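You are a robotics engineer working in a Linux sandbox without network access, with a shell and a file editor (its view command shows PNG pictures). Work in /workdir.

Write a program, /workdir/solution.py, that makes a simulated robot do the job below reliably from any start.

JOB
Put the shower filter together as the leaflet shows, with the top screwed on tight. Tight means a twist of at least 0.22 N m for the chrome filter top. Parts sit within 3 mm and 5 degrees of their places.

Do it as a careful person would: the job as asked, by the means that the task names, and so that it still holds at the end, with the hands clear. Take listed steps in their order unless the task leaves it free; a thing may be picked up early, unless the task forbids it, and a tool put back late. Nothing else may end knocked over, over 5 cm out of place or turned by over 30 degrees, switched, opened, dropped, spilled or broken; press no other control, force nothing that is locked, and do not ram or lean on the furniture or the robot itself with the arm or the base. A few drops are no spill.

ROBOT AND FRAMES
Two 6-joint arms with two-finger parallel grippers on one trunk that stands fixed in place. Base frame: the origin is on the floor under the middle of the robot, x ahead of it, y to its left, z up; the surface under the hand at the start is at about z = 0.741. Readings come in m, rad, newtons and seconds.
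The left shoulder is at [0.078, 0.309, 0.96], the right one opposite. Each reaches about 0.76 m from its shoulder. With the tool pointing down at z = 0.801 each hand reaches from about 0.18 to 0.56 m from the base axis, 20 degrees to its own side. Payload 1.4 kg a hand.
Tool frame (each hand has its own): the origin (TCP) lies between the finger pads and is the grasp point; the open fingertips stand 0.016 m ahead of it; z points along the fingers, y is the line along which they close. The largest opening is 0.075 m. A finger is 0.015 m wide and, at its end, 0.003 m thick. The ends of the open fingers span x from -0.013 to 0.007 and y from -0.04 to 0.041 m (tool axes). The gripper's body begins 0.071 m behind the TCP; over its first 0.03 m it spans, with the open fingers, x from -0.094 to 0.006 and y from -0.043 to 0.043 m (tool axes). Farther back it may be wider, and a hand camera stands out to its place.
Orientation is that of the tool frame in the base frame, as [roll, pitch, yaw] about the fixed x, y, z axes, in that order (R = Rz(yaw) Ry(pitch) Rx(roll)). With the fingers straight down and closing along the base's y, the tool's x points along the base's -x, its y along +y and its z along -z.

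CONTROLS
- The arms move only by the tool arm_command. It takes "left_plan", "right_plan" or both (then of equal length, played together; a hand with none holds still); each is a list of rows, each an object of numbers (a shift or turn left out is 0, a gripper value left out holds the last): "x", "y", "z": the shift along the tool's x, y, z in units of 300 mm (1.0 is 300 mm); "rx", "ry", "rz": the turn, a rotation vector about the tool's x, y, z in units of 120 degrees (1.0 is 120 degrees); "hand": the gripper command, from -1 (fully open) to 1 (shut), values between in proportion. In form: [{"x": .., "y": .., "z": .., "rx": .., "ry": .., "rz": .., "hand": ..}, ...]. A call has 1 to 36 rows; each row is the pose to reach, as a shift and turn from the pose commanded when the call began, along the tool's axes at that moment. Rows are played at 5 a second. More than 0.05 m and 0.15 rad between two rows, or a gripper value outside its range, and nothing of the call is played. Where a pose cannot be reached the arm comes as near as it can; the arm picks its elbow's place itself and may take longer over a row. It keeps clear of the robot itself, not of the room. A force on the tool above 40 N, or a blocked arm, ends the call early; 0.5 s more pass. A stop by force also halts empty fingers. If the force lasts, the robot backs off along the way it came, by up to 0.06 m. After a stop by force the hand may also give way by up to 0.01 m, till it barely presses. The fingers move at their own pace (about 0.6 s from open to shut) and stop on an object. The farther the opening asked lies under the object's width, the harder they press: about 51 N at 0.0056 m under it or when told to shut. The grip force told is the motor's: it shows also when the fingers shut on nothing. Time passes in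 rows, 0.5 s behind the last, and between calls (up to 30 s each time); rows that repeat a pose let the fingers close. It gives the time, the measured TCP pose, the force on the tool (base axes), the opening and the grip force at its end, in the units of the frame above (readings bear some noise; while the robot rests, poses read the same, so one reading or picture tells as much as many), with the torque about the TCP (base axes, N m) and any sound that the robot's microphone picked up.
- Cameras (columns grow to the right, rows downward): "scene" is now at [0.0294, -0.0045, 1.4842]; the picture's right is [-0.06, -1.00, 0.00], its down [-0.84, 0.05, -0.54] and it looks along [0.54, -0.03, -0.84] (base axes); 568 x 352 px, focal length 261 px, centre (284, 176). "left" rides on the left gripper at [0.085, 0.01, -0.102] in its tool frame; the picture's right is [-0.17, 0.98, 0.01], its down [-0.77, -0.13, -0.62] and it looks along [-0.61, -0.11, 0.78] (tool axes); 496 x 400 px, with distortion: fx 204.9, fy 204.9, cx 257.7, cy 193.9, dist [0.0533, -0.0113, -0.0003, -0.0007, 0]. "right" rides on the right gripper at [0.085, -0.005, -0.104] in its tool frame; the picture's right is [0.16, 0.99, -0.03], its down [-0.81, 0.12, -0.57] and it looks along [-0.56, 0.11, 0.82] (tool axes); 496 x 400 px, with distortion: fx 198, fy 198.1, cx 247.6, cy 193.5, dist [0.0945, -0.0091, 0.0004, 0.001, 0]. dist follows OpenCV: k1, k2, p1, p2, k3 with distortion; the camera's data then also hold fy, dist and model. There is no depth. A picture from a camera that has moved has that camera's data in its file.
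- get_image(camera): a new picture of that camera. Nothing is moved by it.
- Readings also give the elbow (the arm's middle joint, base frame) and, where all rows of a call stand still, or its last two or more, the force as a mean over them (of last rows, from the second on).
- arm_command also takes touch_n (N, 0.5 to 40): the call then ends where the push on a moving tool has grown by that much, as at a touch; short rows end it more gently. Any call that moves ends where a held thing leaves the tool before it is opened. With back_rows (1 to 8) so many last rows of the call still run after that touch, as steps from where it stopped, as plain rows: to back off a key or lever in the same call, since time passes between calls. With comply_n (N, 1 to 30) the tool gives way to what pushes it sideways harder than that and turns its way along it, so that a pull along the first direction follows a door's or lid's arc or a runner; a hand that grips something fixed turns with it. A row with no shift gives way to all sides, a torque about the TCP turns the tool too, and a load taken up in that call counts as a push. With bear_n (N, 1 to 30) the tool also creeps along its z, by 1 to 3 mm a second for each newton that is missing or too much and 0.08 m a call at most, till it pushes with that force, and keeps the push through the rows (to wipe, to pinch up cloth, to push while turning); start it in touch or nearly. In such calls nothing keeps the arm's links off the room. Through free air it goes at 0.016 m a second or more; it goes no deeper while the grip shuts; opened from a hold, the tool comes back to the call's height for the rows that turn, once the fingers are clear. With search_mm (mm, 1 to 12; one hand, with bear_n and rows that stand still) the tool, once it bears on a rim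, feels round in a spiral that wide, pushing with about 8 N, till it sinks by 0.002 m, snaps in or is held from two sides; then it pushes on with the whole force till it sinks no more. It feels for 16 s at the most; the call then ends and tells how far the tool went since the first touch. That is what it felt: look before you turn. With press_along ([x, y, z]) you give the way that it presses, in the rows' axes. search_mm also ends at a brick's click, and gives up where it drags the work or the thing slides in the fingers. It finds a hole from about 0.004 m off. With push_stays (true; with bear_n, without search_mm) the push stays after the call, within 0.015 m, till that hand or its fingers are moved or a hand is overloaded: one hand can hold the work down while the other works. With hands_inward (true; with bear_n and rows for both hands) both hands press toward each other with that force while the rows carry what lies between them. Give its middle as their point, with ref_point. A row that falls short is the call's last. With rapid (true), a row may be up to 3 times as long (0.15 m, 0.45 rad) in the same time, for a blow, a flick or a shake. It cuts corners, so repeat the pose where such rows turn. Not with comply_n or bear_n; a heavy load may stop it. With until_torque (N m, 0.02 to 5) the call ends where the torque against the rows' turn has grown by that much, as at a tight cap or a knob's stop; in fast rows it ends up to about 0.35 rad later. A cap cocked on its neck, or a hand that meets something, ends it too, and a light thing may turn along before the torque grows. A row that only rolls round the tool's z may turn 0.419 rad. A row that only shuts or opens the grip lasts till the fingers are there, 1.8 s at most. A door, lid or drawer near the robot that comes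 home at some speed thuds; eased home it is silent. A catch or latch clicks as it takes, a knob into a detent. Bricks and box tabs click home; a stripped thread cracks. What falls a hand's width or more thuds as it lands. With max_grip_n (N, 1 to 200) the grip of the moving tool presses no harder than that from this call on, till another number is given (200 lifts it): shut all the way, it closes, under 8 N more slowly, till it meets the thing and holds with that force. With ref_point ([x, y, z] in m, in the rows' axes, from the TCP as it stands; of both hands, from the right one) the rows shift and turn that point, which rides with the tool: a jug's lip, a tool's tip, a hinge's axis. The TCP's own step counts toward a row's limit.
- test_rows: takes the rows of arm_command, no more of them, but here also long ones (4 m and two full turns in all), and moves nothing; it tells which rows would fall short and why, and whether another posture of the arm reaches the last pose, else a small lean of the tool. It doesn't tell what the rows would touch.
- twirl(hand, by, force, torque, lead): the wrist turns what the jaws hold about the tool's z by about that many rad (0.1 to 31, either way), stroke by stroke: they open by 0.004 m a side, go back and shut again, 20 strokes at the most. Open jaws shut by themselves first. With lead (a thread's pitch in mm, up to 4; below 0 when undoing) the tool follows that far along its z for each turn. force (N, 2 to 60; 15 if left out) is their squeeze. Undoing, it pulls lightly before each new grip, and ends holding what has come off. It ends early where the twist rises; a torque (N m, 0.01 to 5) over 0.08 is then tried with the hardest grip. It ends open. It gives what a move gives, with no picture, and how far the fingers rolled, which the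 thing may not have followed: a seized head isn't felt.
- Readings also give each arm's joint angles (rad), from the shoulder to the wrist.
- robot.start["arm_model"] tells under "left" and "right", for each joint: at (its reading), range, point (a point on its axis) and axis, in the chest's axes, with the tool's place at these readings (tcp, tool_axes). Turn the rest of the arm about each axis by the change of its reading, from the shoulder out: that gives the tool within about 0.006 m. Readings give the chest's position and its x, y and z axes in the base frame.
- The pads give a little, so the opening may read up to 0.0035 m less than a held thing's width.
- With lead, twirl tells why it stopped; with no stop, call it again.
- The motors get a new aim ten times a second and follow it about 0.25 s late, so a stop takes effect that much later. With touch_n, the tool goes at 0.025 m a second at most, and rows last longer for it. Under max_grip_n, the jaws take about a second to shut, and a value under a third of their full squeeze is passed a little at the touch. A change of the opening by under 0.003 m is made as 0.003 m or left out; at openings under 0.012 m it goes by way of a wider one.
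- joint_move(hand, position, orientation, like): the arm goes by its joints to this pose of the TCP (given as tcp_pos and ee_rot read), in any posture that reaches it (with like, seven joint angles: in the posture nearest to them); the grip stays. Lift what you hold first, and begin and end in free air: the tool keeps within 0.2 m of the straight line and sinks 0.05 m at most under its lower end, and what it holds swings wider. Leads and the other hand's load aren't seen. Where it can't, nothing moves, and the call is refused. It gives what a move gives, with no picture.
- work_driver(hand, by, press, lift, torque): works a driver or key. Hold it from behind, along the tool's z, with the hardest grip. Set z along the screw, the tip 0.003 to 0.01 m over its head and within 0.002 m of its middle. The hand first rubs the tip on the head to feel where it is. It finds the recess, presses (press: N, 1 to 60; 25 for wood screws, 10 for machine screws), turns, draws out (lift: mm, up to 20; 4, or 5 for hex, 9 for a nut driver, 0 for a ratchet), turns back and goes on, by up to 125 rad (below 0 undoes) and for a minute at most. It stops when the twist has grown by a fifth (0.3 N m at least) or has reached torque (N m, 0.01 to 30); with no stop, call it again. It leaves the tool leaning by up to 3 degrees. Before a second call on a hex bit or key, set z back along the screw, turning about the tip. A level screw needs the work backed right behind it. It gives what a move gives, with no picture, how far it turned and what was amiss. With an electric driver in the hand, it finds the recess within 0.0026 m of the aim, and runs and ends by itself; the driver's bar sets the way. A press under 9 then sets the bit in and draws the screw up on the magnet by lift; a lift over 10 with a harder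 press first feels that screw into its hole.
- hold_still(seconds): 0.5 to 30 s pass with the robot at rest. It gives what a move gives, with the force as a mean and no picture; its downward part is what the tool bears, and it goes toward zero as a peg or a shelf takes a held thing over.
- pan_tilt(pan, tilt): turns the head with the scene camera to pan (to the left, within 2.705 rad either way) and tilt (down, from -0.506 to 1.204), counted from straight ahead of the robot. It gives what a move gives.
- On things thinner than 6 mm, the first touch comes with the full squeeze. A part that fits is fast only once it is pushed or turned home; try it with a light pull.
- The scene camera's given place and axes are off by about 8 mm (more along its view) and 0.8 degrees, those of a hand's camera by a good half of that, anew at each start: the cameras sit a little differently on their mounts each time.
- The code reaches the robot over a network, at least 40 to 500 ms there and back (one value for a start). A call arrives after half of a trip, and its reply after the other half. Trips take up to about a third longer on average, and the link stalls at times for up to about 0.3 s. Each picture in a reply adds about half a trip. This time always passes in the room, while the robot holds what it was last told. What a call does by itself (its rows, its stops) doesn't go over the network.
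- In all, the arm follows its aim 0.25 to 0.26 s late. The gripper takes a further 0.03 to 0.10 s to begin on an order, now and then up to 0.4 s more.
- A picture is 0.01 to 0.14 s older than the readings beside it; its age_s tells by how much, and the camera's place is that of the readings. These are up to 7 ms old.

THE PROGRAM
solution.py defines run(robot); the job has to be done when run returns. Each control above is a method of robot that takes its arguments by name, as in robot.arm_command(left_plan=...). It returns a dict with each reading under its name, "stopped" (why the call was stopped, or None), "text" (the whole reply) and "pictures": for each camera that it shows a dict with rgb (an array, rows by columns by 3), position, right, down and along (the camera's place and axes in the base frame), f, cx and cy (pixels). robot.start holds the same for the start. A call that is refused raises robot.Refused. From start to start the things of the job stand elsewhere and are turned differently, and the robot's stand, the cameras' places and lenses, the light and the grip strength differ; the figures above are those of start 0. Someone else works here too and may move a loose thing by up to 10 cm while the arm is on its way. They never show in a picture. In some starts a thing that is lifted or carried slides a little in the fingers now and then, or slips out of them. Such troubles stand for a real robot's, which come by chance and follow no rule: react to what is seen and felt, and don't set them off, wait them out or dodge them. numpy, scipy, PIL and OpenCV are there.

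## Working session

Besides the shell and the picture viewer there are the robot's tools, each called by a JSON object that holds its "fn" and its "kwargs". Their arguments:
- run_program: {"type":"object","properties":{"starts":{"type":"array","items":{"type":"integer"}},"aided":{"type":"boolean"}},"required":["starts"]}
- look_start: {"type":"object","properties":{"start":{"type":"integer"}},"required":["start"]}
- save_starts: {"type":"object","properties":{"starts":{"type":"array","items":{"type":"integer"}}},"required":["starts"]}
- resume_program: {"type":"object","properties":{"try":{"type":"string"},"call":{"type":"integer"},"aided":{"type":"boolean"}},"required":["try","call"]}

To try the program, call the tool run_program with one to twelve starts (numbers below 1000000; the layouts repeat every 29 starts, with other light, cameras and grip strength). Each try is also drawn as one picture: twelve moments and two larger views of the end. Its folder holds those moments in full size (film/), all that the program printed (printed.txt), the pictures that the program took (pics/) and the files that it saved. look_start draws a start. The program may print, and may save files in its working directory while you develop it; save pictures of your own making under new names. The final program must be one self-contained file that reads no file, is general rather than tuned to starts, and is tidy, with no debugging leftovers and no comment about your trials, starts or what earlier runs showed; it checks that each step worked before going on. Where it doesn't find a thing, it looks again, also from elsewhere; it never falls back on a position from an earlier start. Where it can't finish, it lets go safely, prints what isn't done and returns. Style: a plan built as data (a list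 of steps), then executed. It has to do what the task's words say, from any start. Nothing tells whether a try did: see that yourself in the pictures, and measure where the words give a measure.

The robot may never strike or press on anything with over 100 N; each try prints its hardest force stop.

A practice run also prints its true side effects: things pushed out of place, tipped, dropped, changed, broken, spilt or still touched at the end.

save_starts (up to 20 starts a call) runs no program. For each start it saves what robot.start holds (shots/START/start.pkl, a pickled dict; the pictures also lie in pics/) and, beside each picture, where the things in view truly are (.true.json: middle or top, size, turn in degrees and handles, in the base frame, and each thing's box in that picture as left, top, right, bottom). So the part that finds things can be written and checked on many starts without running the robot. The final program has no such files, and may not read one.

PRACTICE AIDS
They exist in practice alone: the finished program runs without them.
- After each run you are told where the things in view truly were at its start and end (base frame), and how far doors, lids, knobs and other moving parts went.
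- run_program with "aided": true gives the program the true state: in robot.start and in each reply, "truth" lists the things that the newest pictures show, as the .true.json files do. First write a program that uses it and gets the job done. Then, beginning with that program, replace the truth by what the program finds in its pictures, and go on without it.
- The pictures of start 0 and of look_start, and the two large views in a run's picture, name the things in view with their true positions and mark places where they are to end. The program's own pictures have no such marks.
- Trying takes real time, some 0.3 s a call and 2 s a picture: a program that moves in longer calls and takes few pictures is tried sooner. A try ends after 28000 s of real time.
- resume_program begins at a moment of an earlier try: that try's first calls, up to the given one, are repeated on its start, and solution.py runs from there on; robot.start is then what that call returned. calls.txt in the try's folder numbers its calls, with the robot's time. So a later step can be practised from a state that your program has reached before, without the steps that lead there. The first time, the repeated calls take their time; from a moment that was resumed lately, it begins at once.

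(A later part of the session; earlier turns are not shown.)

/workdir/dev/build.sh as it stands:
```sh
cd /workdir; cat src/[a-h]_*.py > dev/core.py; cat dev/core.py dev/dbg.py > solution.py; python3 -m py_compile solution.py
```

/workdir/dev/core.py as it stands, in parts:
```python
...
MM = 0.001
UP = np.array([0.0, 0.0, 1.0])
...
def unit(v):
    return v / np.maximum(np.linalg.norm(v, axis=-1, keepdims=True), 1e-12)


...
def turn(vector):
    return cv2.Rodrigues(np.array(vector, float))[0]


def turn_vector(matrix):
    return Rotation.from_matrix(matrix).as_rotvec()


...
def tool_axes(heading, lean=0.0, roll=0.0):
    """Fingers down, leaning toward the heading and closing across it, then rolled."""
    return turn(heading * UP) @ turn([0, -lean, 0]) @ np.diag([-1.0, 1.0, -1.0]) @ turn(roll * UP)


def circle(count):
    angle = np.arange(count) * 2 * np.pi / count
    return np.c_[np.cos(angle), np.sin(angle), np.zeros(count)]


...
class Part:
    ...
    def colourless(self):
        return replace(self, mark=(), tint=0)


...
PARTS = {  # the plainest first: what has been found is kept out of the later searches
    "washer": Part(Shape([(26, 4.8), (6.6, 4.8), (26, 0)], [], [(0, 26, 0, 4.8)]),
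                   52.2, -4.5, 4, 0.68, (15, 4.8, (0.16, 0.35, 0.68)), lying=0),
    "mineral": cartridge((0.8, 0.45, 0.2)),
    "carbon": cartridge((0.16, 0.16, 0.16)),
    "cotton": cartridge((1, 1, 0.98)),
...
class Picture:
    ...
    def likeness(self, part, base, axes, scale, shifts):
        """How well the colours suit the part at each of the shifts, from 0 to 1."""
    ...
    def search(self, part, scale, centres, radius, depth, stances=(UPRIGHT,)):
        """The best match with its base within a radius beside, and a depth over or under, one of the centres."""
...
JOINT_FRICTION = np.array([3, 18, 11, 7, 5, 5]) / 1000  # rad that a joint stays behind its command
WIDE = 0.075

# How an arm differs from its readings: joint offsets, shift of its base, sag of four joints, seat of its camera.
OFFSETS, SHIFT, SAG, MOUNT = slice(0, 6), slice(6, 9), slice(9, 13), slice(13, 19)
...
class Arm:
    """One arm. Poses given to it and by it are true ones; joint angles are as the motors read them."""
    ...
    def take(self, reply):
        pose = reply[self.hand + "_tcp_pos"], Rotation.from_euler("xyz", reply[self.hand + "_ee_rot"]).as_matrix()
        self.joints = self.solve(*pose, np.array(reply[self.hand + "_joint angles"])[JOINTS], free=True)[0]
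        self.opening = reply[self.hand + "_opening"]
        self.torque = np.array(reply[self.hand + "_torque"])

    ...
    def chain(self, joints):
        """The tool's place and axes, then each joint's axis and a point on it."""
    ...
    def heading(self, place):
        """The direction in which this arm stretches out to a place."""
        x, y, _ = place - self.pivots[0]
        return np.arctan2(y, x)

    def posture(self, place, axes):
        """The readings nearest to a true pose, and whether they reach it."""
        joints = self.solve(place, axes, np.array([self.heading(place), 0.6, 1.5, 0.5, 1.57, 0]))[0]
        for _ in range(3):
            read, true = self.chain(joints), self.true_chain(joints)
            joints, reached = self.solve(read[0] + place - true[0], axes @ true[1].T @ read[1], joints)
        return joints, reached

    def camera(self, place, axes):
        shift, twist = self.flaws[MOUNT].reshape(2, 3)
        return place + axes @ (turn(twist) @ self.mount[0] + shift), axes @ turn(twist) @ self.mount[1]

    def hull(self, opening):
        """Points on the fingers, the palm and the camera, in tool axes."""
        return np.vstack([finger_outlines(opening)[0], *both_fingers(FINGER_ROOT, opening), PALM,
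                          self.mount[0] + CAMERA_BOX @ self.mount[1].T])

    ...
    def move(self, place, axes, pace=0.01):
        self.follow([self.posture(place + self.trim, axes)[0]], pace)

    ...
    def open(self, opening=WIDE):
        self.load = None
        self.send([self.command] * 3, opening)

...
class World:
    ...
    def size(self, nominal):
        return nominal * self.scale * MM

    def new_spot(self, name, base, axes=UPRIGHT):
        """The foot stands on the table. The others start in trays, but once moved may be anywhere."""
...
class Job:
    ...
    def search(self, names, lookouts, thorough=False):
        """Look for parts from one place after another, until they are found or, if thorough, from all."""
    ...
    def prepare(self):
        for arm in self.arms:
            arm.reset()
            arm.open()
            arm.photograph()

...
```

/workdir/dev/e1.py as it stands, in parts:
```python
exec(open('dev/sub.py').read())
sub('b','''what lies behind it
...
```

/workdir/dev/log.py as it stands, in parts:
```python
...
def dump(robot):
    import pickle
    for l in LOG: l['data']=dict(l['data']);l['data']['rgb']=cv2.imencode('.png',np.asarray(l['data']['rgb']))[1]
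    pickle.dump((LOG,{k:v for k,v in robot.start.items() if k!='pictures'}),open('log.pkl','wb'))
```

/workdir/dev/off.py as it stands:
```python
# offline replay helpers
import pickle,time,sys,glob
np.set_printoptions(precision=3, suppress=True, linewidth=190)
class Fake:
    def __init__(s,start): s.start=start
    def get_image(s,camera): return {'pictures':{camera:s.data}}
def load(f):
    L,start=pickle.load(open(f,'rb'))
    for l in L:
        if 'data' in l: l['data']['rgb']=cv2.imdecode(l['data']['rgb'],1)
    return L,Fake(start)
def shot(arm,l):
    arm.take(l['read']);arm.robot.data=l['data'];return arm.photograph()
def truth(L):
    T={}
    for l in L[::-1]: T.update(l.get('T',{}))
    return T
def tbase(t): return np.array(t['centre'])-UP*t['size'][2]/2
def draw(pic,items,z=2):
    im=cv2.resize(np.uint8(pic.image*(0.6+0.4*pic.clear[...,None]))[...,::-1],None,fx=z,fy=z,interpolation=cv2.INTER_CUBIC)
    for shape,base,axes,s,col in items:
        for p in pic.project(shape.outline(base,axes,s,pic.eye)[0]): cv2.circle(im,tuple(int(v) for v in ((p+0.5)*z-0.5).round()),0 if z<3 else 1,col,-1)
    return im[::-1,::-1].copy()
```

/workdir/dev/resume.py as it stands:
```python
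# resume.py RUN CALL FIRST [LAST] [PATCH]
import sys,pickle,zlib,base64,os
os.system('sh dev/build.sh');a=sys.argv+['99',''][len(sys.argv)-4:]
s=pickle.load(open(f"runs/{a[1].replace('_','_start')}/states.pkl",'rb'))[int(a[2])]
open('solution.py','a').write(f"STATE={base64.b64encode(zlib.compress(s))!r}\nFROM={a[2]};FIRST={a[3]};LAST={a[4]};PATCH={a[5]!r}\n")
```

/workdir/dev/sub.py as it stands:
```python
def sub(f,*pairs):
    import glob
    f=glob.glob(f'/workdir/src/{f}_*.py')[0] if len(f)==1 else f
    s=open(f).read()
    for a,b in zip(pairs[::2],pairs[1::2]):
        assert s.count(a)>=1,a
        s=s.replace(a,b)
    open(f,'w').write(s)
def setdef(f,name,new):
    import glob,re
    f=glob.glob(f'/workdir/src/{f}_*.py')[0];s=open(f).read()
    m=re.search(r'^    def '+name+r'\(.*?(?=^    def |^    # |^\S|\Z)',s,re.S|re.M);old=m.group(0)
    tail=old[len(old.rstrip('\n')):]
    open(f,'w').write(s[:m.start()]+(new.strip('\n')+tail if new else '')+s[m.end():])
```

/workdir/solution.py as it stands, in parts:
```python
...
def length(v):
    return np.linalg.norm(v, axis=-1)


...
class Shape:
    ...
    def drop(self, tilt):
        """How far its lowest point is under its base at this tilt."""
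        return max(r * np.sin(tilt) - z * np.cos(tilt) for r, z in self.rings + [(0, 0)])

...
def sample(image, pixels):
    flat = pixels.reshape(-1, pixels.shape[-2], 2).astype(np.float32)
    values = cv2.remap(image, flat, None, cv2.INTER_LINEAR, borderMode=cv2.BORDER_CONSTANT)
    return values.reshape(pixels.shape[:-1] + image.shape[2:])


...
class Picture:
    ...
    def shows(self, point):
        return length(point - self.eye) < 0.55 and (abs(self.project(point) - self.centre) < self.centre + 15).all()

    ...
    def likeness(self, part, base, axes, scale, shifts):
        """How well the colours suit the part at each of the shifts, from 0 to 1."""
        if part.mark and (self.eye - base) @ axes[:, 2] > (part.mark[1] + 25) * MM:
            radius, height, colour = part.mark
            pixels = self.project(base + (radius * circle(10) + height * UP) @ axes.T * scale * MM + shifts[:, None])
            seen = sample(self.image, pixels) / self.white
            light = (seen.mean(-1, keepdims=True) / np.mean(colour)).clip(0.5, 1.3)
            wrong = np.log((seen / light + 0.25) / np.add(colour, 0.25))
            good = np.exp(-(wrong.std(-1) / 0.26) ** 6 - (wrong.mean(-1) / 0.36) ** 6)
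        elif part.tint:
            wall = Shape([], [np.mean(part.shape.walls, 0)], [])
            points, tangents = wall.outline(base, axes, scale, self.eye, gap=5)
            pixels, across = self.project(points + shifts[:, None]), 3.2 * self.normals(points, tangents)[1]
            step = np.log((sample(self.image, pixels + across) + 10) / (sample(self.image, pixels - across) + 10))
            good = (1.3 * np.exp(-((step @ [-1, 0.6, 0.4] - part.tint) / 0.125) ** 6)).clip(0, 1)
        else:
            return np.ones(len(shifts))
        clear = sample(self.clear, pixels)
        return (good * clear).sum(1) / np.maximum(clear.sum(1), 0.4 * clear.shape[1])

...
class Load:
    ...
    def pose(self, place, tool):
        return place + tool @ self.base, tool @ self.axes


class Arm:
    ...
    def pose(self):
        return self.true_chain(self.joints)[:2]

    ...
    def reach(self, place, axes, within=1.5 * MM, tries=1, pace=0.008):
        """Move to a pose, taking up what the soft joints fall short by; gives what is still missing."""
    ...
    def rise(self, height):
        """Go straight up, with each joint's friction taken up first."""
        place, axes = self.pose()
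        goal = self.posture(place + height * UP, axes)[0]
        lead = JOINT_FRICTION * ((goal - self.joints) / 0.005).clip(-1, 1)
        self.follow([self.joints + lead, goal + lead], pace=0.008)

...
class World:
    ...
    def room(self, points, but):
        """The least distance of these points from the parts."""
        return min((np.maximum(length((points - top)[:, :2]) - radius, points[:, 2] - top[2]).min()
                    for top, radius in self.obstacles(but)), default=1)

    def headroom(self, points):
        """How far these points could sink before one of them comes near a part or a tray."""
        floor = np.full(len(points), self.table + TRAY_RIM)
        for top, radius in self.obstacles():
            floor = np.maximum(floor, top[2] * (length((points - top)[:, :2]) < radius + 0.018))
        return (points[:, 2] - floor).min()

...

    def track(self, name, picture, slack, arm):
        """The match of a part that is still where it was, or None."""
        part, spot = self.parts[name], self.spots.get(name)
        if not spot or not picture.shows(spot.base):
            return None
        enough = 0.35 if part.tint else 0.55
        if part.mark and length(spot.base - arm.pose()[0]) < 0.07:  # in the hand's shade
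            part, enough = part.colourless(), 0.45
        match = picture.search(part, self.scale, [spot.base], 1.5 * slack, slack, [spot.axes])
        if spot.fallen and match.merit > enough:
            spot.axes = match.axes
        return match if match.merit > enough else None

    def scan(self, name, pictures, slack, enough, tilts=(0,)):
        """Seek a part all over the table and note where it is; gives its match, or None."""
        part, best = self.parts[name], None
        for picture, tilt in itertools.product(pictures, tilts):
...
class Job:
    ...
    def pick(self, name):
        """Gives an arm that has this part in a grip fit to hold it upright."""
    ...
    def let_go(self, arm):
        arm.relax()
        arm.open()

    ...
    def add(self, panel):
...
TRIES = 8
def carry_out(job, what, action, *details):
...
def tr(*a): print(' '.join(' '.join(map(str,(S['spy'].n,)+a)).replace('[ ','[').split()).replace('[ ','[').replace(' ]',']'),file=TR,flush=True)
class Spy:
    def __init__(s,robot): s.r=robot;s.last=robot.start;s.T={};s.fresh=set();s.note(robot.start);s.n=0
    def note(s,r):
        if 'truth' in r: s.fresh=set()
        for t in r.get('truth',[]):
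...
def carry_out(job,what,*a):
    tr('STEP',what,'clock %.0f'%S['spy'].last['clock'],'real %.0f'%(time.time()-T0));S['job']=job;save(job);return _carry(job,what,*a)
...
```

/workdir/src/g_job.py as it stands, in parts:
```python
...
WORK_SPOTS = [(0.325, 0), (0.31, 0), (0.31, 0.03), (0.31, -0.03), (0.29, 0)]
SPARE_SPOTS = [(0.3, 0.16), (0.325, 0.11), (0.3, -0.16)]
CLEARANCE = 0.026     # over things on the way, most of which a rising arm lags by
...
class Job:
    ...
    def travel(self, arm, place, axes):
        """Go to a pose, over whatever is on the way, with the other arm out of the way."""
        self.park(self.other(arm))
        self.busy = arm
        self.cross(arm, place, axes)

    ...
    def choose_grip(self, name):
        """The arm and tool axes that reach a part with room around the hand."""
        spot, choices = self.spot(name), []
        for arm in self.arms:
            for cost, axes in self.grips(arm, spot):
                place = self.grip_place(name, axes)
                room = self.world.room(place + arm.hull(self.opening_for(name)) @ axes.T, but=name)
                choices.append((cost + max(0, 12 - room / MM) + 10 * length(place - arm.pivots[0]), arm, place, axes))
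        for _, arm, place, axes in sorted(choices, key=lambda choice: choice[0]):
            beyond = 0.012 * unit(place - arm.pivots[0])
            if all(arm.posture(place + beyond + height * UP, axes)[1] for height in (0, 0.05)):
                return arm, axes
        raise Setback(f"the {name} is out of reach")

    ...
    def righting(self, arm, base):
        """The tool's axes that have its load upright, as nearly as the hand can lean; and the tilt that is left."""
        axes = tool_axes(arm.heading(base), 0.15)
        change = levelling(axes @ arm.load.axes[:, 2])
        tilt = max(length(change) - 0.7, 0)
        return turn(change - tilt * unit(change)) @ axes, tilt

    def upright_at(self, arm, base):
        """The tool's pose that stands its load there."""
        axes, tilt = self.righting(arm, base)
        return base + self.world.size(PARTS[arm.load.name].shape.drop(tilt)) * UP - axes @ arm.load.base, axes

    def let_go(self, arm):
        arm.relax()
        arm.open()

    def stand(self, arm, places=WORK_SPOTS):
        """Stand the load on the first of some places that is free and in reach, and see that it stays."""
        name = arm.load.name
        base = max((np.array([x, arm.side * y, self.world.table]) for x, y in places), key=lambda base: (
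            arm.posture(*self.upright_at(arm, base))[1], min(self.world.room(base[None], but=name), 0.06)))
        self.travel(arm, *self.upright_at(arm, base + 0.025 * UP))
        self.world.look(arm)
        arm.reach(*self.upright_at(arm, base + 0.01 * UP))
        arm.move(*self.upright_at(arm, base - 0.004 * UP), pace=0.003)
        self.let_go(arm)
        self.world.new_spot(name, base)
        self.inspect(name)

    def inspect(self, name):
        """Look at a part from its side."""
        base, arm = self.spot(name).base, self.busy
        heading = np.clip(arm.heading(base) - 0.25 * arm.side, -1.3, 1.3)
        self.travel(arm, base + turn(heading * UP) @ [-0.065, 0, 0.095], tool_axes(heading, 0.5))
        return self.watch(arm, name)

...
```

View /workdir/view/a.png

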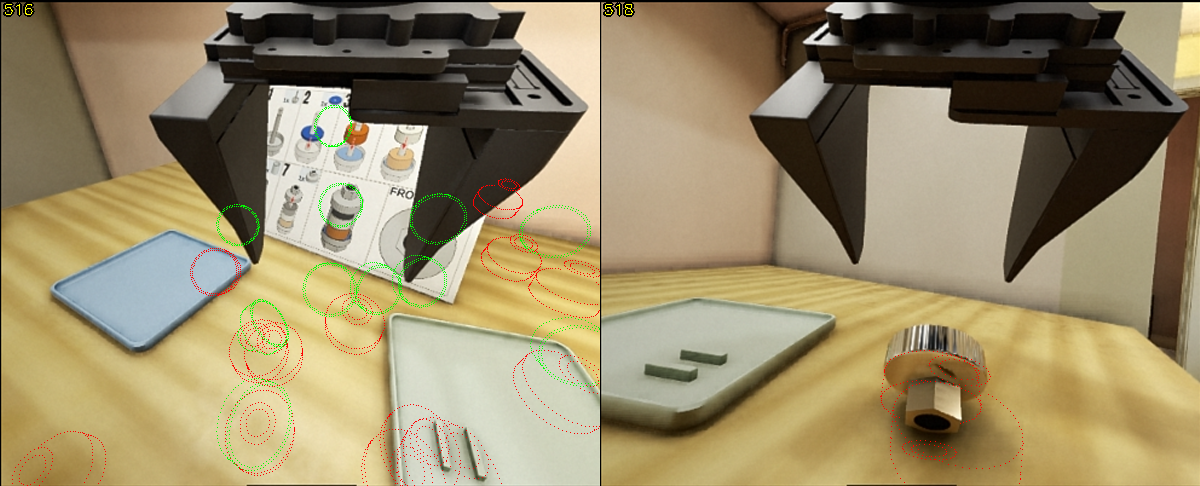

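```bash
cd /workdir && export OMP_NUM_THREADS=1 OPENBLAS_NUM_THREADS=1; cat > /tmp/t3.py <<'E'
exec(open('dev/core.py').read());exec(open('dev/off.py').read())
L=load('runs/038_start11/log.pkl')[0];L0,rb=load('runs/037_start11/log.pkl');a=Arm(rb,'right');shot(a,[l for l in L0 if l['cam']=='right'][0]);ims=[]
for i,l in enumerate(L):
    if len(l.get('fits',[]))>15:
        f=max([f for f in l['fits'] if f['name']=='top' and f['shown']>.75],key=lambda f:f['merit']);n=L[i+1];p=shot(a,n);F=n['fits'];p.eye,p.axes=F[-1]['eye'],F[-1]['cam']
        m=p.search(PARTS['top'],f['scale'],[f['base']],0.024,0.016,[turn(y*UP)@f['axes'] for y in(-.2,0,.2)])
        print(l['n'],'%d'%(f['merit']*100),f['base'],f['axes'][:,2].round(2),'->%d'%(m.merit*100),m.base,m.axes[:,2].round(2),p.likeness(PARTS['top'],m.base,m.axes,f['scale'],np.zeros((1,3))))
        ims.append(draw(p,[(PARTS['top'].shape,m.base,m.axes,f['scale'],(0,255,0)),(PARTS['top'].shape,f['base'],f['axes'],f['scale'],(255,0,0))],3)[700:,620:1040])
cv2.imwrite('view/a.png',np.hstack(ims[:3]))
E
python3 /tmp/t3.py
```

```text
516 101 [ 0.389 -0.305  0.767] [-0.23  0.75 -0.62] ->32 [ 0.407 -0.353  0.755] [-0.39  0.74 -0.55] [0.739]
548 96 [ 0.385 -0.306  0.772] [-0.23  0.76 -0.61] ->23 [ 0.369 -0.283  0.784] [-0.04  0.82 -0.57] [0.718]
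580 95 [ 0.388 -0.304  0.768] [-0.24  0.74 -0.62] ->27 [ 0.411 -0.357  0.753] [-0.41  0.74 -0.53] [0.725]
612 96 [ 0.386 -0.306  0.769] [-0.24  0.75 -0.61] ->26 [ 0.387 -0.312  0.758] [-0.28  0.75 -0.59] [0.805]
644 97 [ 0.386 -0.306  0.771] [-0.22  0.76 -0.6 ] ->22 [ 0.389 -0.318  0.755] [-0.25  0.77 -0.59] [0.802]
676 100 [ 0.388 -0.305  0.768] [-0.23  0.76 -0.61] ->28 [ 0.408 -0.358  0.752] [-0.34  0.76 -0.55] [0.702]
708 101 [ 0.386 -0.306  0.77 ] [-0.24  0.75 -0.61] ->28 [ 0.368 -0.282  0.784] [-0.01  0.8  -0.59] [0.799]
740 97 [ 0.387 -0.306  0.769] [-0.23  0.75 -0.62] ->28 [ 0.411 -0.361  0.751] [-0.37  0.77 -0.52] [0.851]
```

View /workdir/view/a.png

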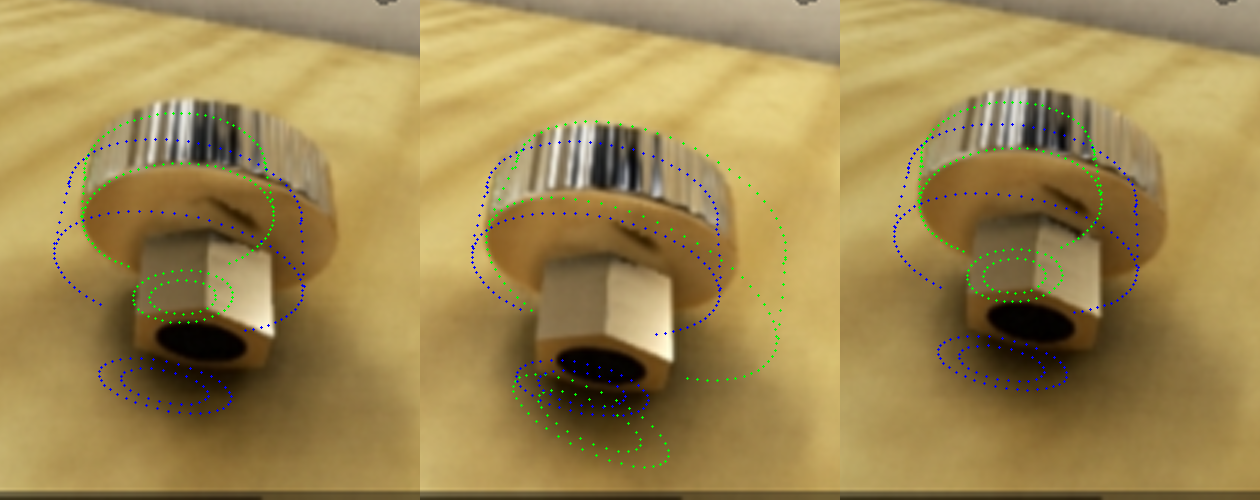

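```bash
cd /workdir && export OMP_NUM_THREADS=1 OPENBLAS_NUM_THREADS=1; cat > /tmp/t3.py <<'E'
exec(open('dev/core.py').read());exec(open('dev/off.py').read())
L=load('runs/038_start11/log.pkl')[0];L0,rb=load('runs/037_start11/log.pkl');a=Arm(rb,'right');shot(a,[l for l in L0 if l['cam']=='right'][0]);ims=[]
for i,l in enumerate(L[:50]):
    if len(l.get('fits',[]))>15:
        f=max([f for f in l['fits'] if f['name']=='top' and f['shown']>.75],key=lambda f:f['merit']);n=L[i+1];p=shot(a,n);F=n['fits'];p.eye,p.axes=F[-1]['eye'],F[-1]['cam']
        part=PARTS['top'].colourless()
        m=p.search(part,f['scale'],f['base']+np.arange(-14,15,1.5)[:,None]*MM*UP,0.012,0,[turn(y*UP)@f['axes'] for y in(-.2,-.1,0,.1,.2)])
        print(l['n'],'%d'%(f['merit']*100),f['base'],f['axes'][:,2].round(2),'->%d'%(m.merit*100),m.support,m.base,m.axes[:,2].round(2),p.likeness(PARTS['top'],m.base,m.axes,f['scale'],np.zeros((1,3))),p.eye)
        ims.append(draw(p,[(PARTS['top'].shape,m.base,m.axes,f['scale'],(0,255,0))],3)[760:1140,620:1040])
cv2.imwrite('view/a.png',np.hstack(ims[:3]))
E
python3 /tmp/t3.py
```

```text
516 101 [ 0.389 -0.305  0.767] [-0.23  0.75 -0.62] ->103 0.6567757101619944 [ 0.383 -0.307  0.778] [-0.25  0.76 -0.61] [0.004] [ 0.336 -0.13   0.849]
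548 96 [ 0.385 -0.306  0.772] [-0.23  0.76 -0.61] ->106 0.654381202248966 [ 0.383 -0.307  0.777] [-0.25  0.75 -0.61] [0.018] [ 0.332 -0.13   0.855]
580 95 [ 0.388 -0.304  0.768] [-0.24  0.74 -0.62] ->106 0.6873193323259523 [ 0.383 -0.306  0.778] [-0.25  0.75 -0.61] [0.005] [ 0.329 -0.128  0.847]
```

View /workdir/view/a.png

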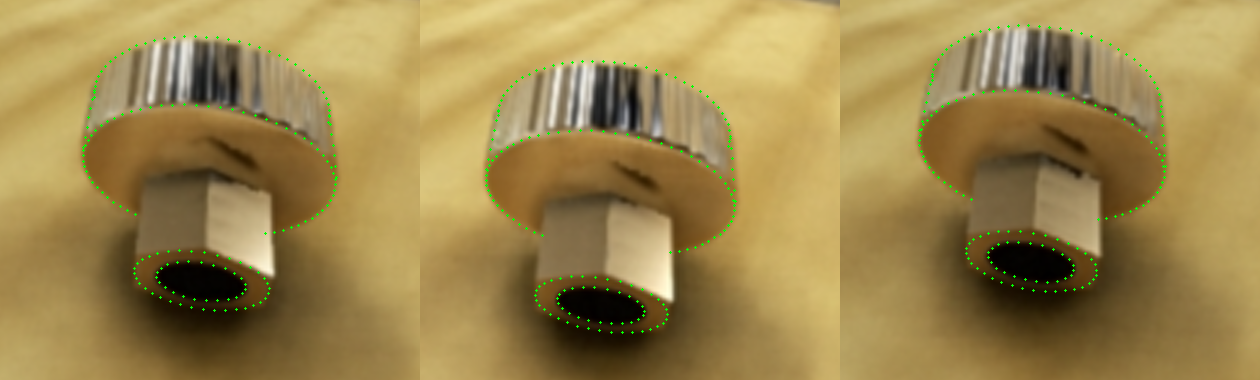

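```bash
cd /workdir && python3 - <<'E'
exec(open('dev/sub.py').read())
sub('c','seen = sample(self.image, pixels) / self.white','seen = (sample(self.image, pixels) / self.white).clip(0.1)')
setdef('f','track','''
    def track(self, name, picture, slack, arm):
        """The match of a part that is still where it was, or None."""
        part, spot = self.parts[name], self.spots.get(name)
        if not spot or not picture.shows(spot.base):
            return None
        enough, yaws = 0.35 if part.tint else 0.55, [0]
        if part.mark and length(spot.base - arm.pose()[0]) < 0.07:  # in the hand's shade
            part, enough = part.colourless(), 0.45
        if spot.fallen:
            slack, yaws = 2 * slack, [-0.2, -0.1, 0, 0.1, 0.2]
        match = picture.search(part, self.scale, [spot.base], 1.5 * slack, slack, [turn(y * UP) @ spot.axes for y in yaws])
        if spot.fallen and match.merit > enough:
            spot.axes = match.axes
        return match if match.merit > enough else None
''')
E
python3 dev/resume.py 037_11 488 9; echo "TRIES=3" >> solution.py; python3 -m py_compile solution.py
```

```text
(no output)
```

{"fn": "resume_program", "kwargs": {"try": "037_start11", "call": 488, "aided": true}}

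```text
start 11: the program ran to its end; ended at 1094 s after 84 calls; force stops 0; side effects: the hand isn't clear of filter top; picture: runs/039_start11/film.png
truly, at the start (base frame, m): chrome filter foot middle [0.515, -0.092, 0.798], turned 48.0 degrees; blue sealing washer middle [0.547, -0.25, 0.761], turned -56.0 degrees; mineral cartridge middle [0.564, 0.169, 0.762], turned 81.0 degrees; cotton cartridge middle [0.604, 0.125, 0.762], turned 160.0 degrees; carbon cartridge middle [0.527, 0.078, 0.762], turned 165.0 degrees; clear filter shell middle [0.612, -0.228, 0.785], turned -143.0 degrees; chrome filter top middle [0.565, -0.326, 0.77], turned -142.0 degrees
truly, at the end (base frame, m): chrome filter foot middle [0.325, -0.002, 0.798], turned 56.0 degrees; blue sealing washer middle [0.325, -0.002, 0.767], turned -13.0 degrees; mineral cartridge middle [0.325, -0.002, 0.781], turned 48.0 degrees; cotton cartridge middle [0.325, -0.002, 0.803], turned 125.0 degrees; carbon cartridge middle [0.325, -0.001, 0.825], turned 145.0 degrees; clear filter shell middle [0.325, -0.001, 0.804], turned -103.0 degrees; chrome filter top middle [0.307, -0.152, 0.764], turned -73.0 degrees; green filter tray middle [0.601, -0.283, 0.752], turned -76.0 degrees; blue cartridge tray middle [0.593, 0.129, 0.752], turned -94.0 degrees
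put on the top: the top is no longer where it was
put on the top: the top slipped out of the fingers
put on the top: a pose is out of reach
not done
```

```bash
cd /workdir && sed -n '18,90p' runs/039_start11/trace.txt | cut -c1-170
```

```text
516 lift top
518 look r top97 s1.015
520 reach [0.7 -0.5 2.9] [-1.4 -3.3 -1.]
521 look r top104 s1.015
523 reach [-0.7 -1.2 -2.8] [-2. -4.2 -3.4]
524 reach [-1.1 -0.1 0.4] [-2.9 -4.3 -3.]
525 look r top119 s1.015
528 shut 60.4 20.9
529 rise [0.5 1.4 19.8]
530 look r top136 s1.015 L[-7.3 0.3 10.8] op60.4 t126.3/T127
530 stand
532 look r top106 sta72 s1.015 L[-7.3 0.3 10.8] op60.4 t47.4/T48
533 reach [-3.2 -0.1 3.5] [-2.7 -0.1 -1.]
536 inspect top
538 look r top100 s1.015
538 SETBACK the top is no longer where it was top[3. -148. 0.] t0 y-71.0
538 recover
540 pick top
540 lift top
542 look r top111 s1.015
544 reach [-1.4 -1.5 0.4] [0.9 -0.6 -1.]
545 look r top114 s1.015
547 reach [-3.5 -2.2 -3.7] [-2. -2.5 -4.1]
548 reach [-0.3 -0.4 0.7] [-2.3 -2.9 -3.5]
549 look r top100 s1.015
552 shut 59.6 21.0
553 rise [-1. 0. 18.2]
554 look r top107 sta31 s1.015 L[2.8 0.3 19.8] op59.6 t0.3/T0
555 > stopped in row 5 (right hand): the held thing left the tool; the commanded pose is now the measured one
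555 SETBACK the top slipped out of the fingers top[3. -149. 17.] t0 y-71.0
555 recover
557 inspect foot
559 look r sta87 s1.015
559 level top None seat 92.0 top[-18. -150. 0.] t0 y-73.0 foo[325. -2. 745.] t0 y56.0
559 pick top
561 look r top79 s1.015
563 look r top18 s1.015
565 look r top107 s1.015
565 lift top
567 look r top113 s1.015
569 reach [-2.5 -1.8 -0.4] [0.7 0.5 -2.1]
570 look r top107 s1.015
572 > right hand out of reach, approached as far as the arm can: row 5 (row 5: the arm would meet the robot's body; short by 0.005 m and 0.0 rad)
572 SETBACK a pose is out of reach
572 END was[0. 0. 20.] t0 y-13.0 min[0. 0. 25.] t0 y48.0 car[0. 1. 69.] t0 y145.0 cot[0. 0. 47.] t0 y125.0 foo[325. -2. 745.] t0 y56.0 top[-18. -150. 0.] t0 y-73.0 she[0.
```

```bash
cd /workdir && export OMP_NUM_THREADS=1 OPENBLAS_NUM_THREADS=1; cat > /tmp/t4.py <<'E'
exec(open('dev/core.py').read());exec(open('dev/off.py').read())
L0,rb=load('runs/037_start13/log.pkl');a=Arm(rb,'right');shot(a,[l for l in L0 if l['cam']=='right'][0])
l=load('runs/039_start11/log.pkl')[0][-1];a.take(l['read']);p,R=a.chain(a.joints)[:2];print(p,R[:,2],a.joints)
for dz in(0,.03):
    H=p-dz*UP+a.hull(.075)@R.T
    for c in([0,0],a.pivots[0,:2]): d=length(H[:,:2]-c);print(d.min(),H[d.argmin()])
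E
python3 /tmp/t4.py; grep -h "robot's body" runs/*/trace.txt runs/*/printed.txt | cut -c1-140 | head -5; grep -l test_rows dev/*.py; python3 -c "
import cv2;im=cv2.imread('runs/039_start11/film.png');print(im.shape);h=im.shape[0];cv2.imwrite('view/a.png',im[int(h*.55):])"
```

```text
[ 0.303 -0.149  0.812] [ 0.344 -0.005 -0.939] [0.586 0.158 2.376 0.314 1.766 0.582]
0.20527464068582696 [ 0.156 -0.134  0.88 ]
0.15265938409240773 [ 0.157 -0.182  0.879]
0.20527464068582696 [ 0.156 -0.134  0.85 ]
0.15265938409240773 [ 0.157 -0.182  0.849]
567 > right hand out of reach, approached as far as the arm can: row 8 (row 8: the arm would meet the robot's body; short by 0.008 m and 0.0
581 > right hand out of reach, approached as far as the arm can: row 1 (row 1: the arm would meet the robot's body; short by 0.008 m and 0.0
374 > right hand out of reach, approached as far as the arm can: row 8 (row 8: the arm would meet the robot's body; short by 0.005 m and 0.0
393 > right hand out of reach, approached as far as the arm can: row 1 (row 1: the arm would meet the robot's body; short by 0.005 m and 0.0
413 > right hand out of reach, approached as far as the arm can: row 5 (row 5: the arm would meet the robot's body; short by 0.01 m and 0.03
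dev/p2lib.py
dev/p8.py
(1000, 1280, 3)
```

View /workdir/view/a.png

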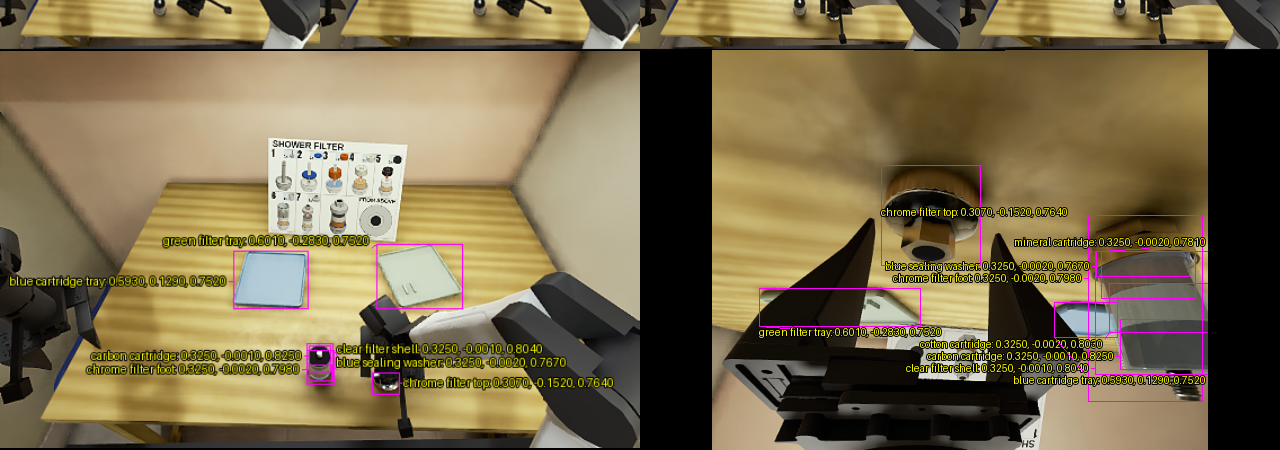

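```bash
cd /workdir && cat dev/core.py > solution.py && cat >> solution.py <<'E'

def run(robot):
    import re,pickle
    job=Job(robot);job.prepare();a=job.right;out=[]
    for z in(0.76,0.81,0.87,0.95):
        a.move(np.array([0.42,-0.2,0.97]),tool_axes(0.3,0.35),pace=0.025);o,F=a.command
        for y in(0.06,-0.02,-0.1,-0.16,-0.22,-0.3,-0.38):
            for sw in(-1,-0.5,0,0.6):
              for lean in(0.35,0.65):
                rows=[];P=[(np.array([x,y,z]),None) for x in np.arange(0.44,0.17,-0.01)];P=[(p,tool_axes(a.heading(p)+sw,lean)) for p,_ in P]
                for p,R in P: rows.append(dict(zip(("x","y","z","rx","ry","rz"),np.r_[(p-o)@F/0.3,turn_vector(F.T@R)/np.radians(120)].tolist())))
                t=robot.test_rows(right_plan=rows)['text'];out.append((P,t))
    pickle.dump((out,a.hull(.075),a.mount),open('body.pkl','wb'));print(out[0][1][:600]);print(out[30][1][:900])
E
```

```text
(no output)
```

{"fn": "run_program", "kwargs": {"starts": [6], "aided": true}}

```text
start 6: the program ran to its end; ended at 51 s after 234 calls; force stops 0; side effects: none; picture: runs/040_start6/film.png
truly, at the start (base frame, m): chrome filter foot middle [0.43, -0.014, 0.786], turned -143.0 degrees; blue sealing washer middle [0.453, -0.177, 0.751], turned -64.0 degrees; mineral cartridge middle [0.459, 0.173, 0.751], turned -120.0 degrees; cotton cartridge middle [0.544, 0.156, 0.751], turned -134.0 degrees; carbon cartridge middle [0.452, 0.103, 0.751], turned 24.0 degrees; clear filter shell middle [0.539, -0.159, 0.773], turned -168.0 degrees; chrome filter top middle [0.466, -0.271, 0.759], turned 52.0 degrees; green filter tray middle [0.5, -0.229, 0.741], turned -89.0 degrees; blue cartridge tray middle [0.493, 0.171, 0.741],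 turned -82.0 degrees
truly, at the end (base frame, m): chrome filter foot middle [0.43, -0.014, 0.786], turned -143.0 degrees; blue sealing washer middle [0.453, -0.177, 0.751], turned -64.0 degrees; mineral cartridge middle [0.459, 0.173, 0.751], turned -120.0 degrees; cotton cartridge middle [0.544, 0.156, 0.751], turned -134.0 degrees; carbon cartridge middle [0.452, 0.103, 0.751], turned 24.0 degrees; clear filter shell middle [0.539, -0.159, 0.773], turned -168.0 degrees; chrome filter top middle [0.466, -0.271, 0.759], turned 52.0 degrees; green filter tray middle [0.5, -0.229, 0.741], turned -89.0 degrees; blue cartridge tray middle [0.493, 0.171, 0.741], turned -82.0 degrees; filter leaflet middle [0.742, 0.024, 0.86], turned -99.0 degrees
right hand would fall short: row 16, 17, 18, 19, 20, 21, 22, 23, 24, 25, 26, 27 (row 16: the arm would meet the robot's body; short by 0.013 m and 0.017 rad; no clear posture reaches the last pose from here; it does with the tool turned by [-0.122, 0.506, 0.0] rad about the base axes)
right hand would fall short: row 23, 24, 25, 26, 27 (row 23: the arm would meet the robot's body; short by 0.013 m and 0.035 rad; no clear posture reaches the last pose from here)
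```

```bash
cd /workdir && cat > /tmp/t5.py <<'E'
import pickle,re,numpy as np,cv2,collections
out,H,mount=pickle.load(open('runs/040_start6/body.pkl','rb'));im=np.full((620,1200,3),255,np.uint8);C=collections.Counter()
for P,t in out:
    m=re.search(r'\(row (\d+): (.*?);',t);C[m and m[2]]+=1
    k=int(m[1])-1 if m else len(P)-1;body=bool(m and 'body' in m[2]);zi=[.76,.81,.87,.95].index(round(P[0][0][2],2))
    for i,col in((k-1,(0,160,0)),)+(((k,(0,0,255)),) if body else ()):
        if i>=0: c=P[i][0]+P[i][1]@mount[0];cv2.circle(im,(int(zi*300+c[0]*1000+20),int(120-c[1]*1000)),2,col,-1)
for zi in range(4):
    for x in range(0,300,50): cv2.line(im,(zi*300+x+20,0),(zi*300+x+20,620),(200,200,200) if x else (0,0,0))
for y in range(20,620,100): cv2.line(im,(0,y),(1200,y),(200,200,200));cv2.putText(im,str(120-y),(0,y),0,.4,(0,0,0))
cv2.imwrite('view/a.png',im);print(C)
E
python3 /tmp/t5.py
```

```text
Counter({"the arm would meet the robot's body": 166, None: 55, 'joint 4 at its end (1 is at the shoulder)': 2, "the arm can't take that pose from this posture": 1})
```

View /workdir/view/a.png

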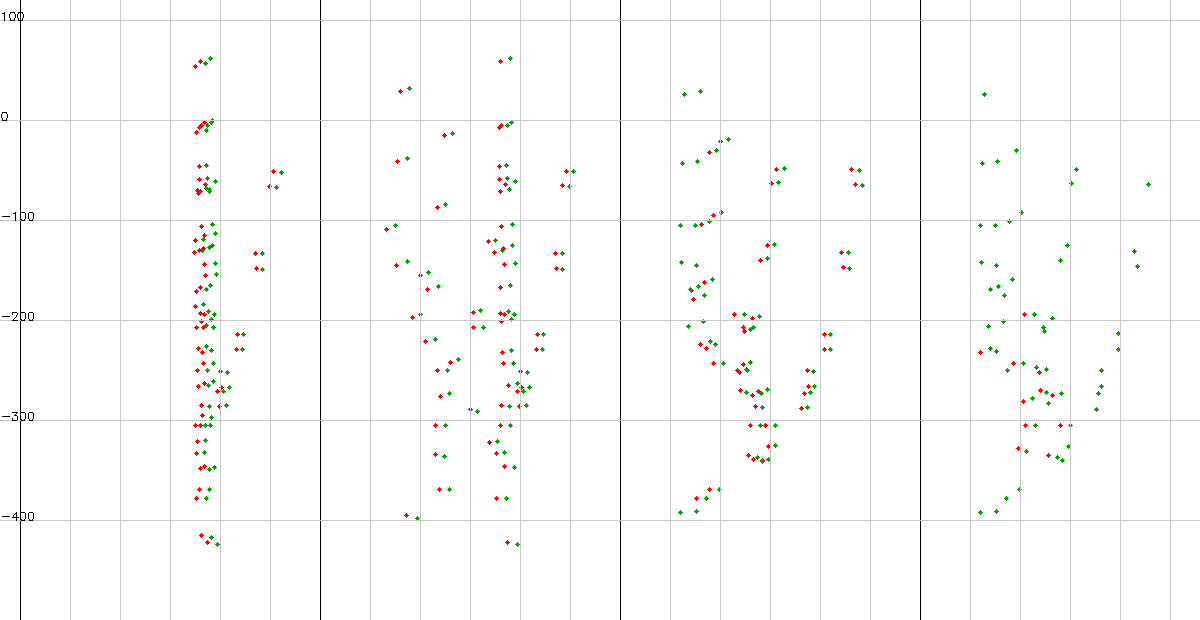

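```bash
cd /workdir && export OMP_NUM_THREADS=1 OPENBLAS_NUM_THREADS=1; cat > /tmp/t6.py <<'E'
exec(open('dev/core.py').read());exec(open('dev/off.py').read());import re
out,H,mount=pickle.load(open('runs/040_start6/body.pkl','rb'));S=[]
for P,t in out:
    m=re.search(r'\(row (\d+): (.*?);',t);k=int(m[1])-1 if m else len(P)-1
    if k>1: S.append((P[k-2][0]+H@P[k-2][1].T,0))
    if m and 'body' in m[2]: S.append((P[k][0]+H@P[k][1].T,1))
X=np.array([s[0] for s in S]);Y=np.array([s[1] for s in S],bool);R=[]
for x in np.arange(.15,.18,.003):
  for z in np.arange(.85,.9,.004):
    for r in np.arange(.05,.09,.005):
        b=(((X[...,0]<x)&(X[...,2]<z))|(length(X[...,:2]-[.06,-.3])<r)).any(1);R.append(((b&~Y).sum()+2*(~b&Y).sum(),(b&~Y).sum(),x,z,r))
print(np.array(sorted(R)[:4]),len(Y));_,_,x,z,r=sorted(R)[0]
rb=Fake(pickle.load(open('runs/037_start13/log.pkl','rb'))[1]);A={h:Arm(rb,h) for h in('left','right')}
for f in sorted(glob.glob('runs/037*/lags.pkl')+glob.glob('runs/028*/lags.pkl')):
    M=[]
    for n,h,Q,q,lev,ld in pickle.load(open(f,'rb')):
        ms=[]
        for j in Q[::2].tolist()+[Q[-1]]:
            p,R_=A[h].chain(np.array(j))[:2];W=p+H*[1,-A[h].side,1]@R_.T;ms.append((np.maximum(W[:,0]-x,W[:,2]-z).min(),length(W[:,:2]-A[h].pivots[0,:2]).min()-r))
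        M.append((*np.min(ms,0),n))
    M=np.array(M);print(f[5:-9],[(int(m[0]*1000),int(m[2])) for m in M[M[:,0].argsort()[:4]]],[(int(m[1]*1000),int(m[2])) for m in M[M[:,1].argsort()[:2]]])
E
python3 /tmp/t6.py
```

```text
[[55.    47.     0.159  0.87   0.055]
 [56.    48.     0.159  0.874  0.055]
 [60.    52.     0.159  0.87   0.06 ]
 [60.    60.     0.162  0.87   0.055]] 387
028_start2 [(6, 550), (10, 494), (13, 551), (13, 538)] [(-9, 63), (-9, 494)]
028_start5 [(11, 180), (12, 220), (13, 197), (13, 105)] [(-13, 180), (-13, 220)]
028_start8 [(13, 157), (14, 259), (14, 198), (15, 100)] [(-8, 259), (-7, 222)]
028_start9 [(8, 394), (9, 395), (18, 376), (20, 88)] [(-2, 88), (0, 106)]
037_start10 [(16, 89), (17, 127), (19, 64), (32, 92)] [(-5, 127), (-3, 89)]
037_start11 [(18, 294), (20, 262), (20, 205), (21, 351)] [(-6, 144), (-5, 351)]
037_start12 [(19, 584), (19, 95), (20, 359), (20, 309)] [(-3, 359), (-2, 309)]
037_start13 [(12, 95), (14, 66), (33, 98), (50, 96)] [(-11, 95), (-9, 66)]
037_start14 [(11, 143), (11, 182), (13, 219), (15, 265)] [(-11, 81), (-10, 265)]
037_start15 [(12, 207), (12, 174), (14, 136), (14, 193)] [(-11, 247), (-11, 90)]
037_start16 [(18, 180), (18, 131), (19, 107), (19, 220)] [(-4, 87), (-2, 107)]
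037_start17 [(18, 238), (20, 189), (21, 98), (21, 147)] [(-6, 238), (-4, 189)]
```

```bash
cd /workdir && python3 - <<'E'
exec(open('dev/sub.py').read())
sub('e','''    def camera(self, place, axes):''','''    def reaches(self, place, axes):
        """Whether the hand gets to a pose, clear of the robot's own stand."""
        joints, reached = self.posture(place, axes)
        place, axes = self.chain(joints)[:2]
        x, _, z = (place + self.hull(WIDE) @ axes.T).T
        return reached and not ((x < STAND_FRONT) & (z < STAND_TOP)).any()

    def camera(self, place, axes):''','WIDE = 0.075\n','WIDE = 0.075\nSTAND_FRONT, STAND_TOP = 0.167, 0.875\n')
sub('g','arm.posture(place + beyond + height * UP, axes)[1] for','arm.reaches(place + beyond + height * UP, axes) for',
'if all(arm.reaches(place + beyond + height * UP, axes) for height in (0, 0.05)):','if all(arm.reaches(place + shift, axes) for shift in (0, beyond, beyond + 0.05 * UP)):',
'arm.posture(*self.upright_at(arm, base))[1]','arm.reaches(*self.upright_at(arm, base))',
'SPARE_SPOTS = [(0.3, 0.16), (0.325, 0.11), (0.3, -0.16)]','SPARE_SPOTS = [(0.31, 0.15), (0.325, 0.11), (0.31, -0.15)]',
'''        self.travel(arm, base + turn(heading * UP) @ [-0.065, 0, 0.095], tool_axes(heading, 0.5))
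''','''        place, axes = base + turn(heading * UP) @ [-0.065, 0, 0.095], tool_axes(heading, 0.5)
        self.travel(arm, place if arm.reaches(place, axes) else place + 0.03 * UP, axes)
''',
'''        self.world.new_spot(name, base)
        self.inspect(name)''','''        self.world.new_spot(name, base)
        self.inspect(name)''')
setdef('g','upright_at','''
    def upright_at(self, arm, base):
        """The tool's pose that stands its load there, or that sets a tilted load's low edge where it belongs."""
        axes, tilt = self.righting(arm, base)
        if tilt:
            axis, radius = axes @ arm.load.axes[:, 2], self.world.size(PARTS[arm.load.name].shape.radius)
            base = base + radius * ((1 - np.cos(tilt)) * unit(axis * [1, 1, 0]) + np.sin(tilt) * UP)
        return base - axes @ arm.load.base, axes
''')
E
sh dev/build.sh; sed -n '/def upright_at/,/def inspect/p' src/g_job.py; grep -n STEP runs/037_start15/trace.txt
```

```text
    def upright_at(self, arm, base):
        """The tool's pose that stands its load there, or that sets a tilted load's low edge where it belongs."""
        axes, tilt = self.righting(arm, base)
        if tilt:
            axis, radius = axes @ arm.load.axes[:, 2], self.world.size(PARTS[arm.load.name].shape.radius)
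            base = base + radius * ((1 - np.cos(tilt)) * unit(axis * [1, 1, 0]) + np.sin(tilt) * UP)
        return base - axes @ arm.load.base, axes

    def let_go(self, arm):
        arm.relax()
        arm.open()

    def stand(self, arm, places=WORK_SPOTS):
        """Stand the load on the first of some places that is free and in reach, and see that it stays."""
        name = arm.load.name
        base = max((np.array([x, arm.side * y, self.world.table]) for x, y in places), key=lambda base: (
            arm.reaches(*self.upright_at(arm, base)), min(self.world.room(base[None], but=name), 0.06)))
        self.travel(arm, *self.upright_at(arm, base + 0.025 * UP))
        self.world.look(arm)
        arm.reach(*self.upright_at(arm, base + 0.01 * UP))
        arm.move(*self.upright_at(arm, base - 0.004 * UP), pace=0.003)
        self.let_go(arm)
        self.world.new_spot(name, base)
        self.inspect(name)

    def inspect(self, name):
1:0 STEP get the arms ready clock 0 real 0
2:6 STEP read the leaflet clock 5 real 4
3:8 STEP find the parts clock 6 real 6
12:25 STEP stand the foot where both hands reach it clock 65 real 112
28:47 STEP put in the washer clock 96 real 140
56:92 STEP put on the first cartridge clock 157 real 211
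86:138 STEP put on the second cartridge clock 225 real 296
112:176 STEP put on the third cartridge clock 278 real 362
135:209 STEP put on the shell clock 328 real 411
161:249 STEP put on the top clock 390 real 492
184:284 STEP run the top down its thread clock 441 real 561
324:454 STEP tighten the top clock 716 real 1442
345:487 STEP stand the filter on the table clock 765 real 1662
355:499 STEP take the hands away clock 785 real 1757
```

```bash
cd /workdir && cat > dev/sab.py <<'E'

# development only: lay parts down, then have the program get them back
def lay(job,name):
    rng=S.setdefault('rng',np.random.default_rng(int(abs(job.robot.start['left_tcp_pos'][0])*1e5)))
    S['home']=job.spot(name).base.copy();arm=job.pick(name);ld=arm.load;shape=job.world.parts[name].shape;best=None
    for _ in range(3000):
        base=np.array([rng.uniform(.33,.5),arm.side*rng.uniform(0,.33),job.world.table])
        if job.world.room(base[None],name)<(0.09 if name!='washer' else 0.045): continue
        h=rng.uniform(0,6.3);tilt=0 if name=='washer' else 1.5;axes=turn(rng.uniform(-1,1)*UP)@job.righting(arm,base)[0];axes=turn(tilt*np.array([np.cos(h),np.sin(h),0]))@axes
        place=base+(shape.drop(tilt)*MM+0.018)*UP-axes@ld.base
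        if job.world.headroom(place+arm.hull(WIDE)@axes.T)>-0.004 and arm.reaches(place,axes) and arm.reaches(place+.06*UP,axes): break
    else: tr('no way to lay');place,axes=job.upright_at(arm,base+0.05*UP)
    job.travel(arm,place,axes);arm.open();arm.rise(0.05);tr('LAID',name,base*1000)
def fetch(job,name):
    arm=job.pick(name);tr('FETCHED',name)
    if name=='foot': job.stand(arm)
    elif name=='washer': job.add(2)
    else:
        job.travel(arm,*job.upright_at(arm,S['home']+0.02*UP));arm.reach(*job.upright_at(arm,S['home']));job.let_go(arm);job.world.new_spot(name,S['home'])
PLAN=PLAN[:3]+[(f.__name__+' '+n,f,n) for n in ('foot','washer','shell','mineral','top') for f in (lay,fetch)];TRIES=4
def _run(robot):
    job=Job(robot)
    for step in PLAN:
        if not carry_out(job,*step):
            with suppress(Setback): job.busy.open()
E
sh dev/build.sh; cat dev/sab.py >> solution.py; python3 -m py_compile solution.py
```

```text
(no output)
```

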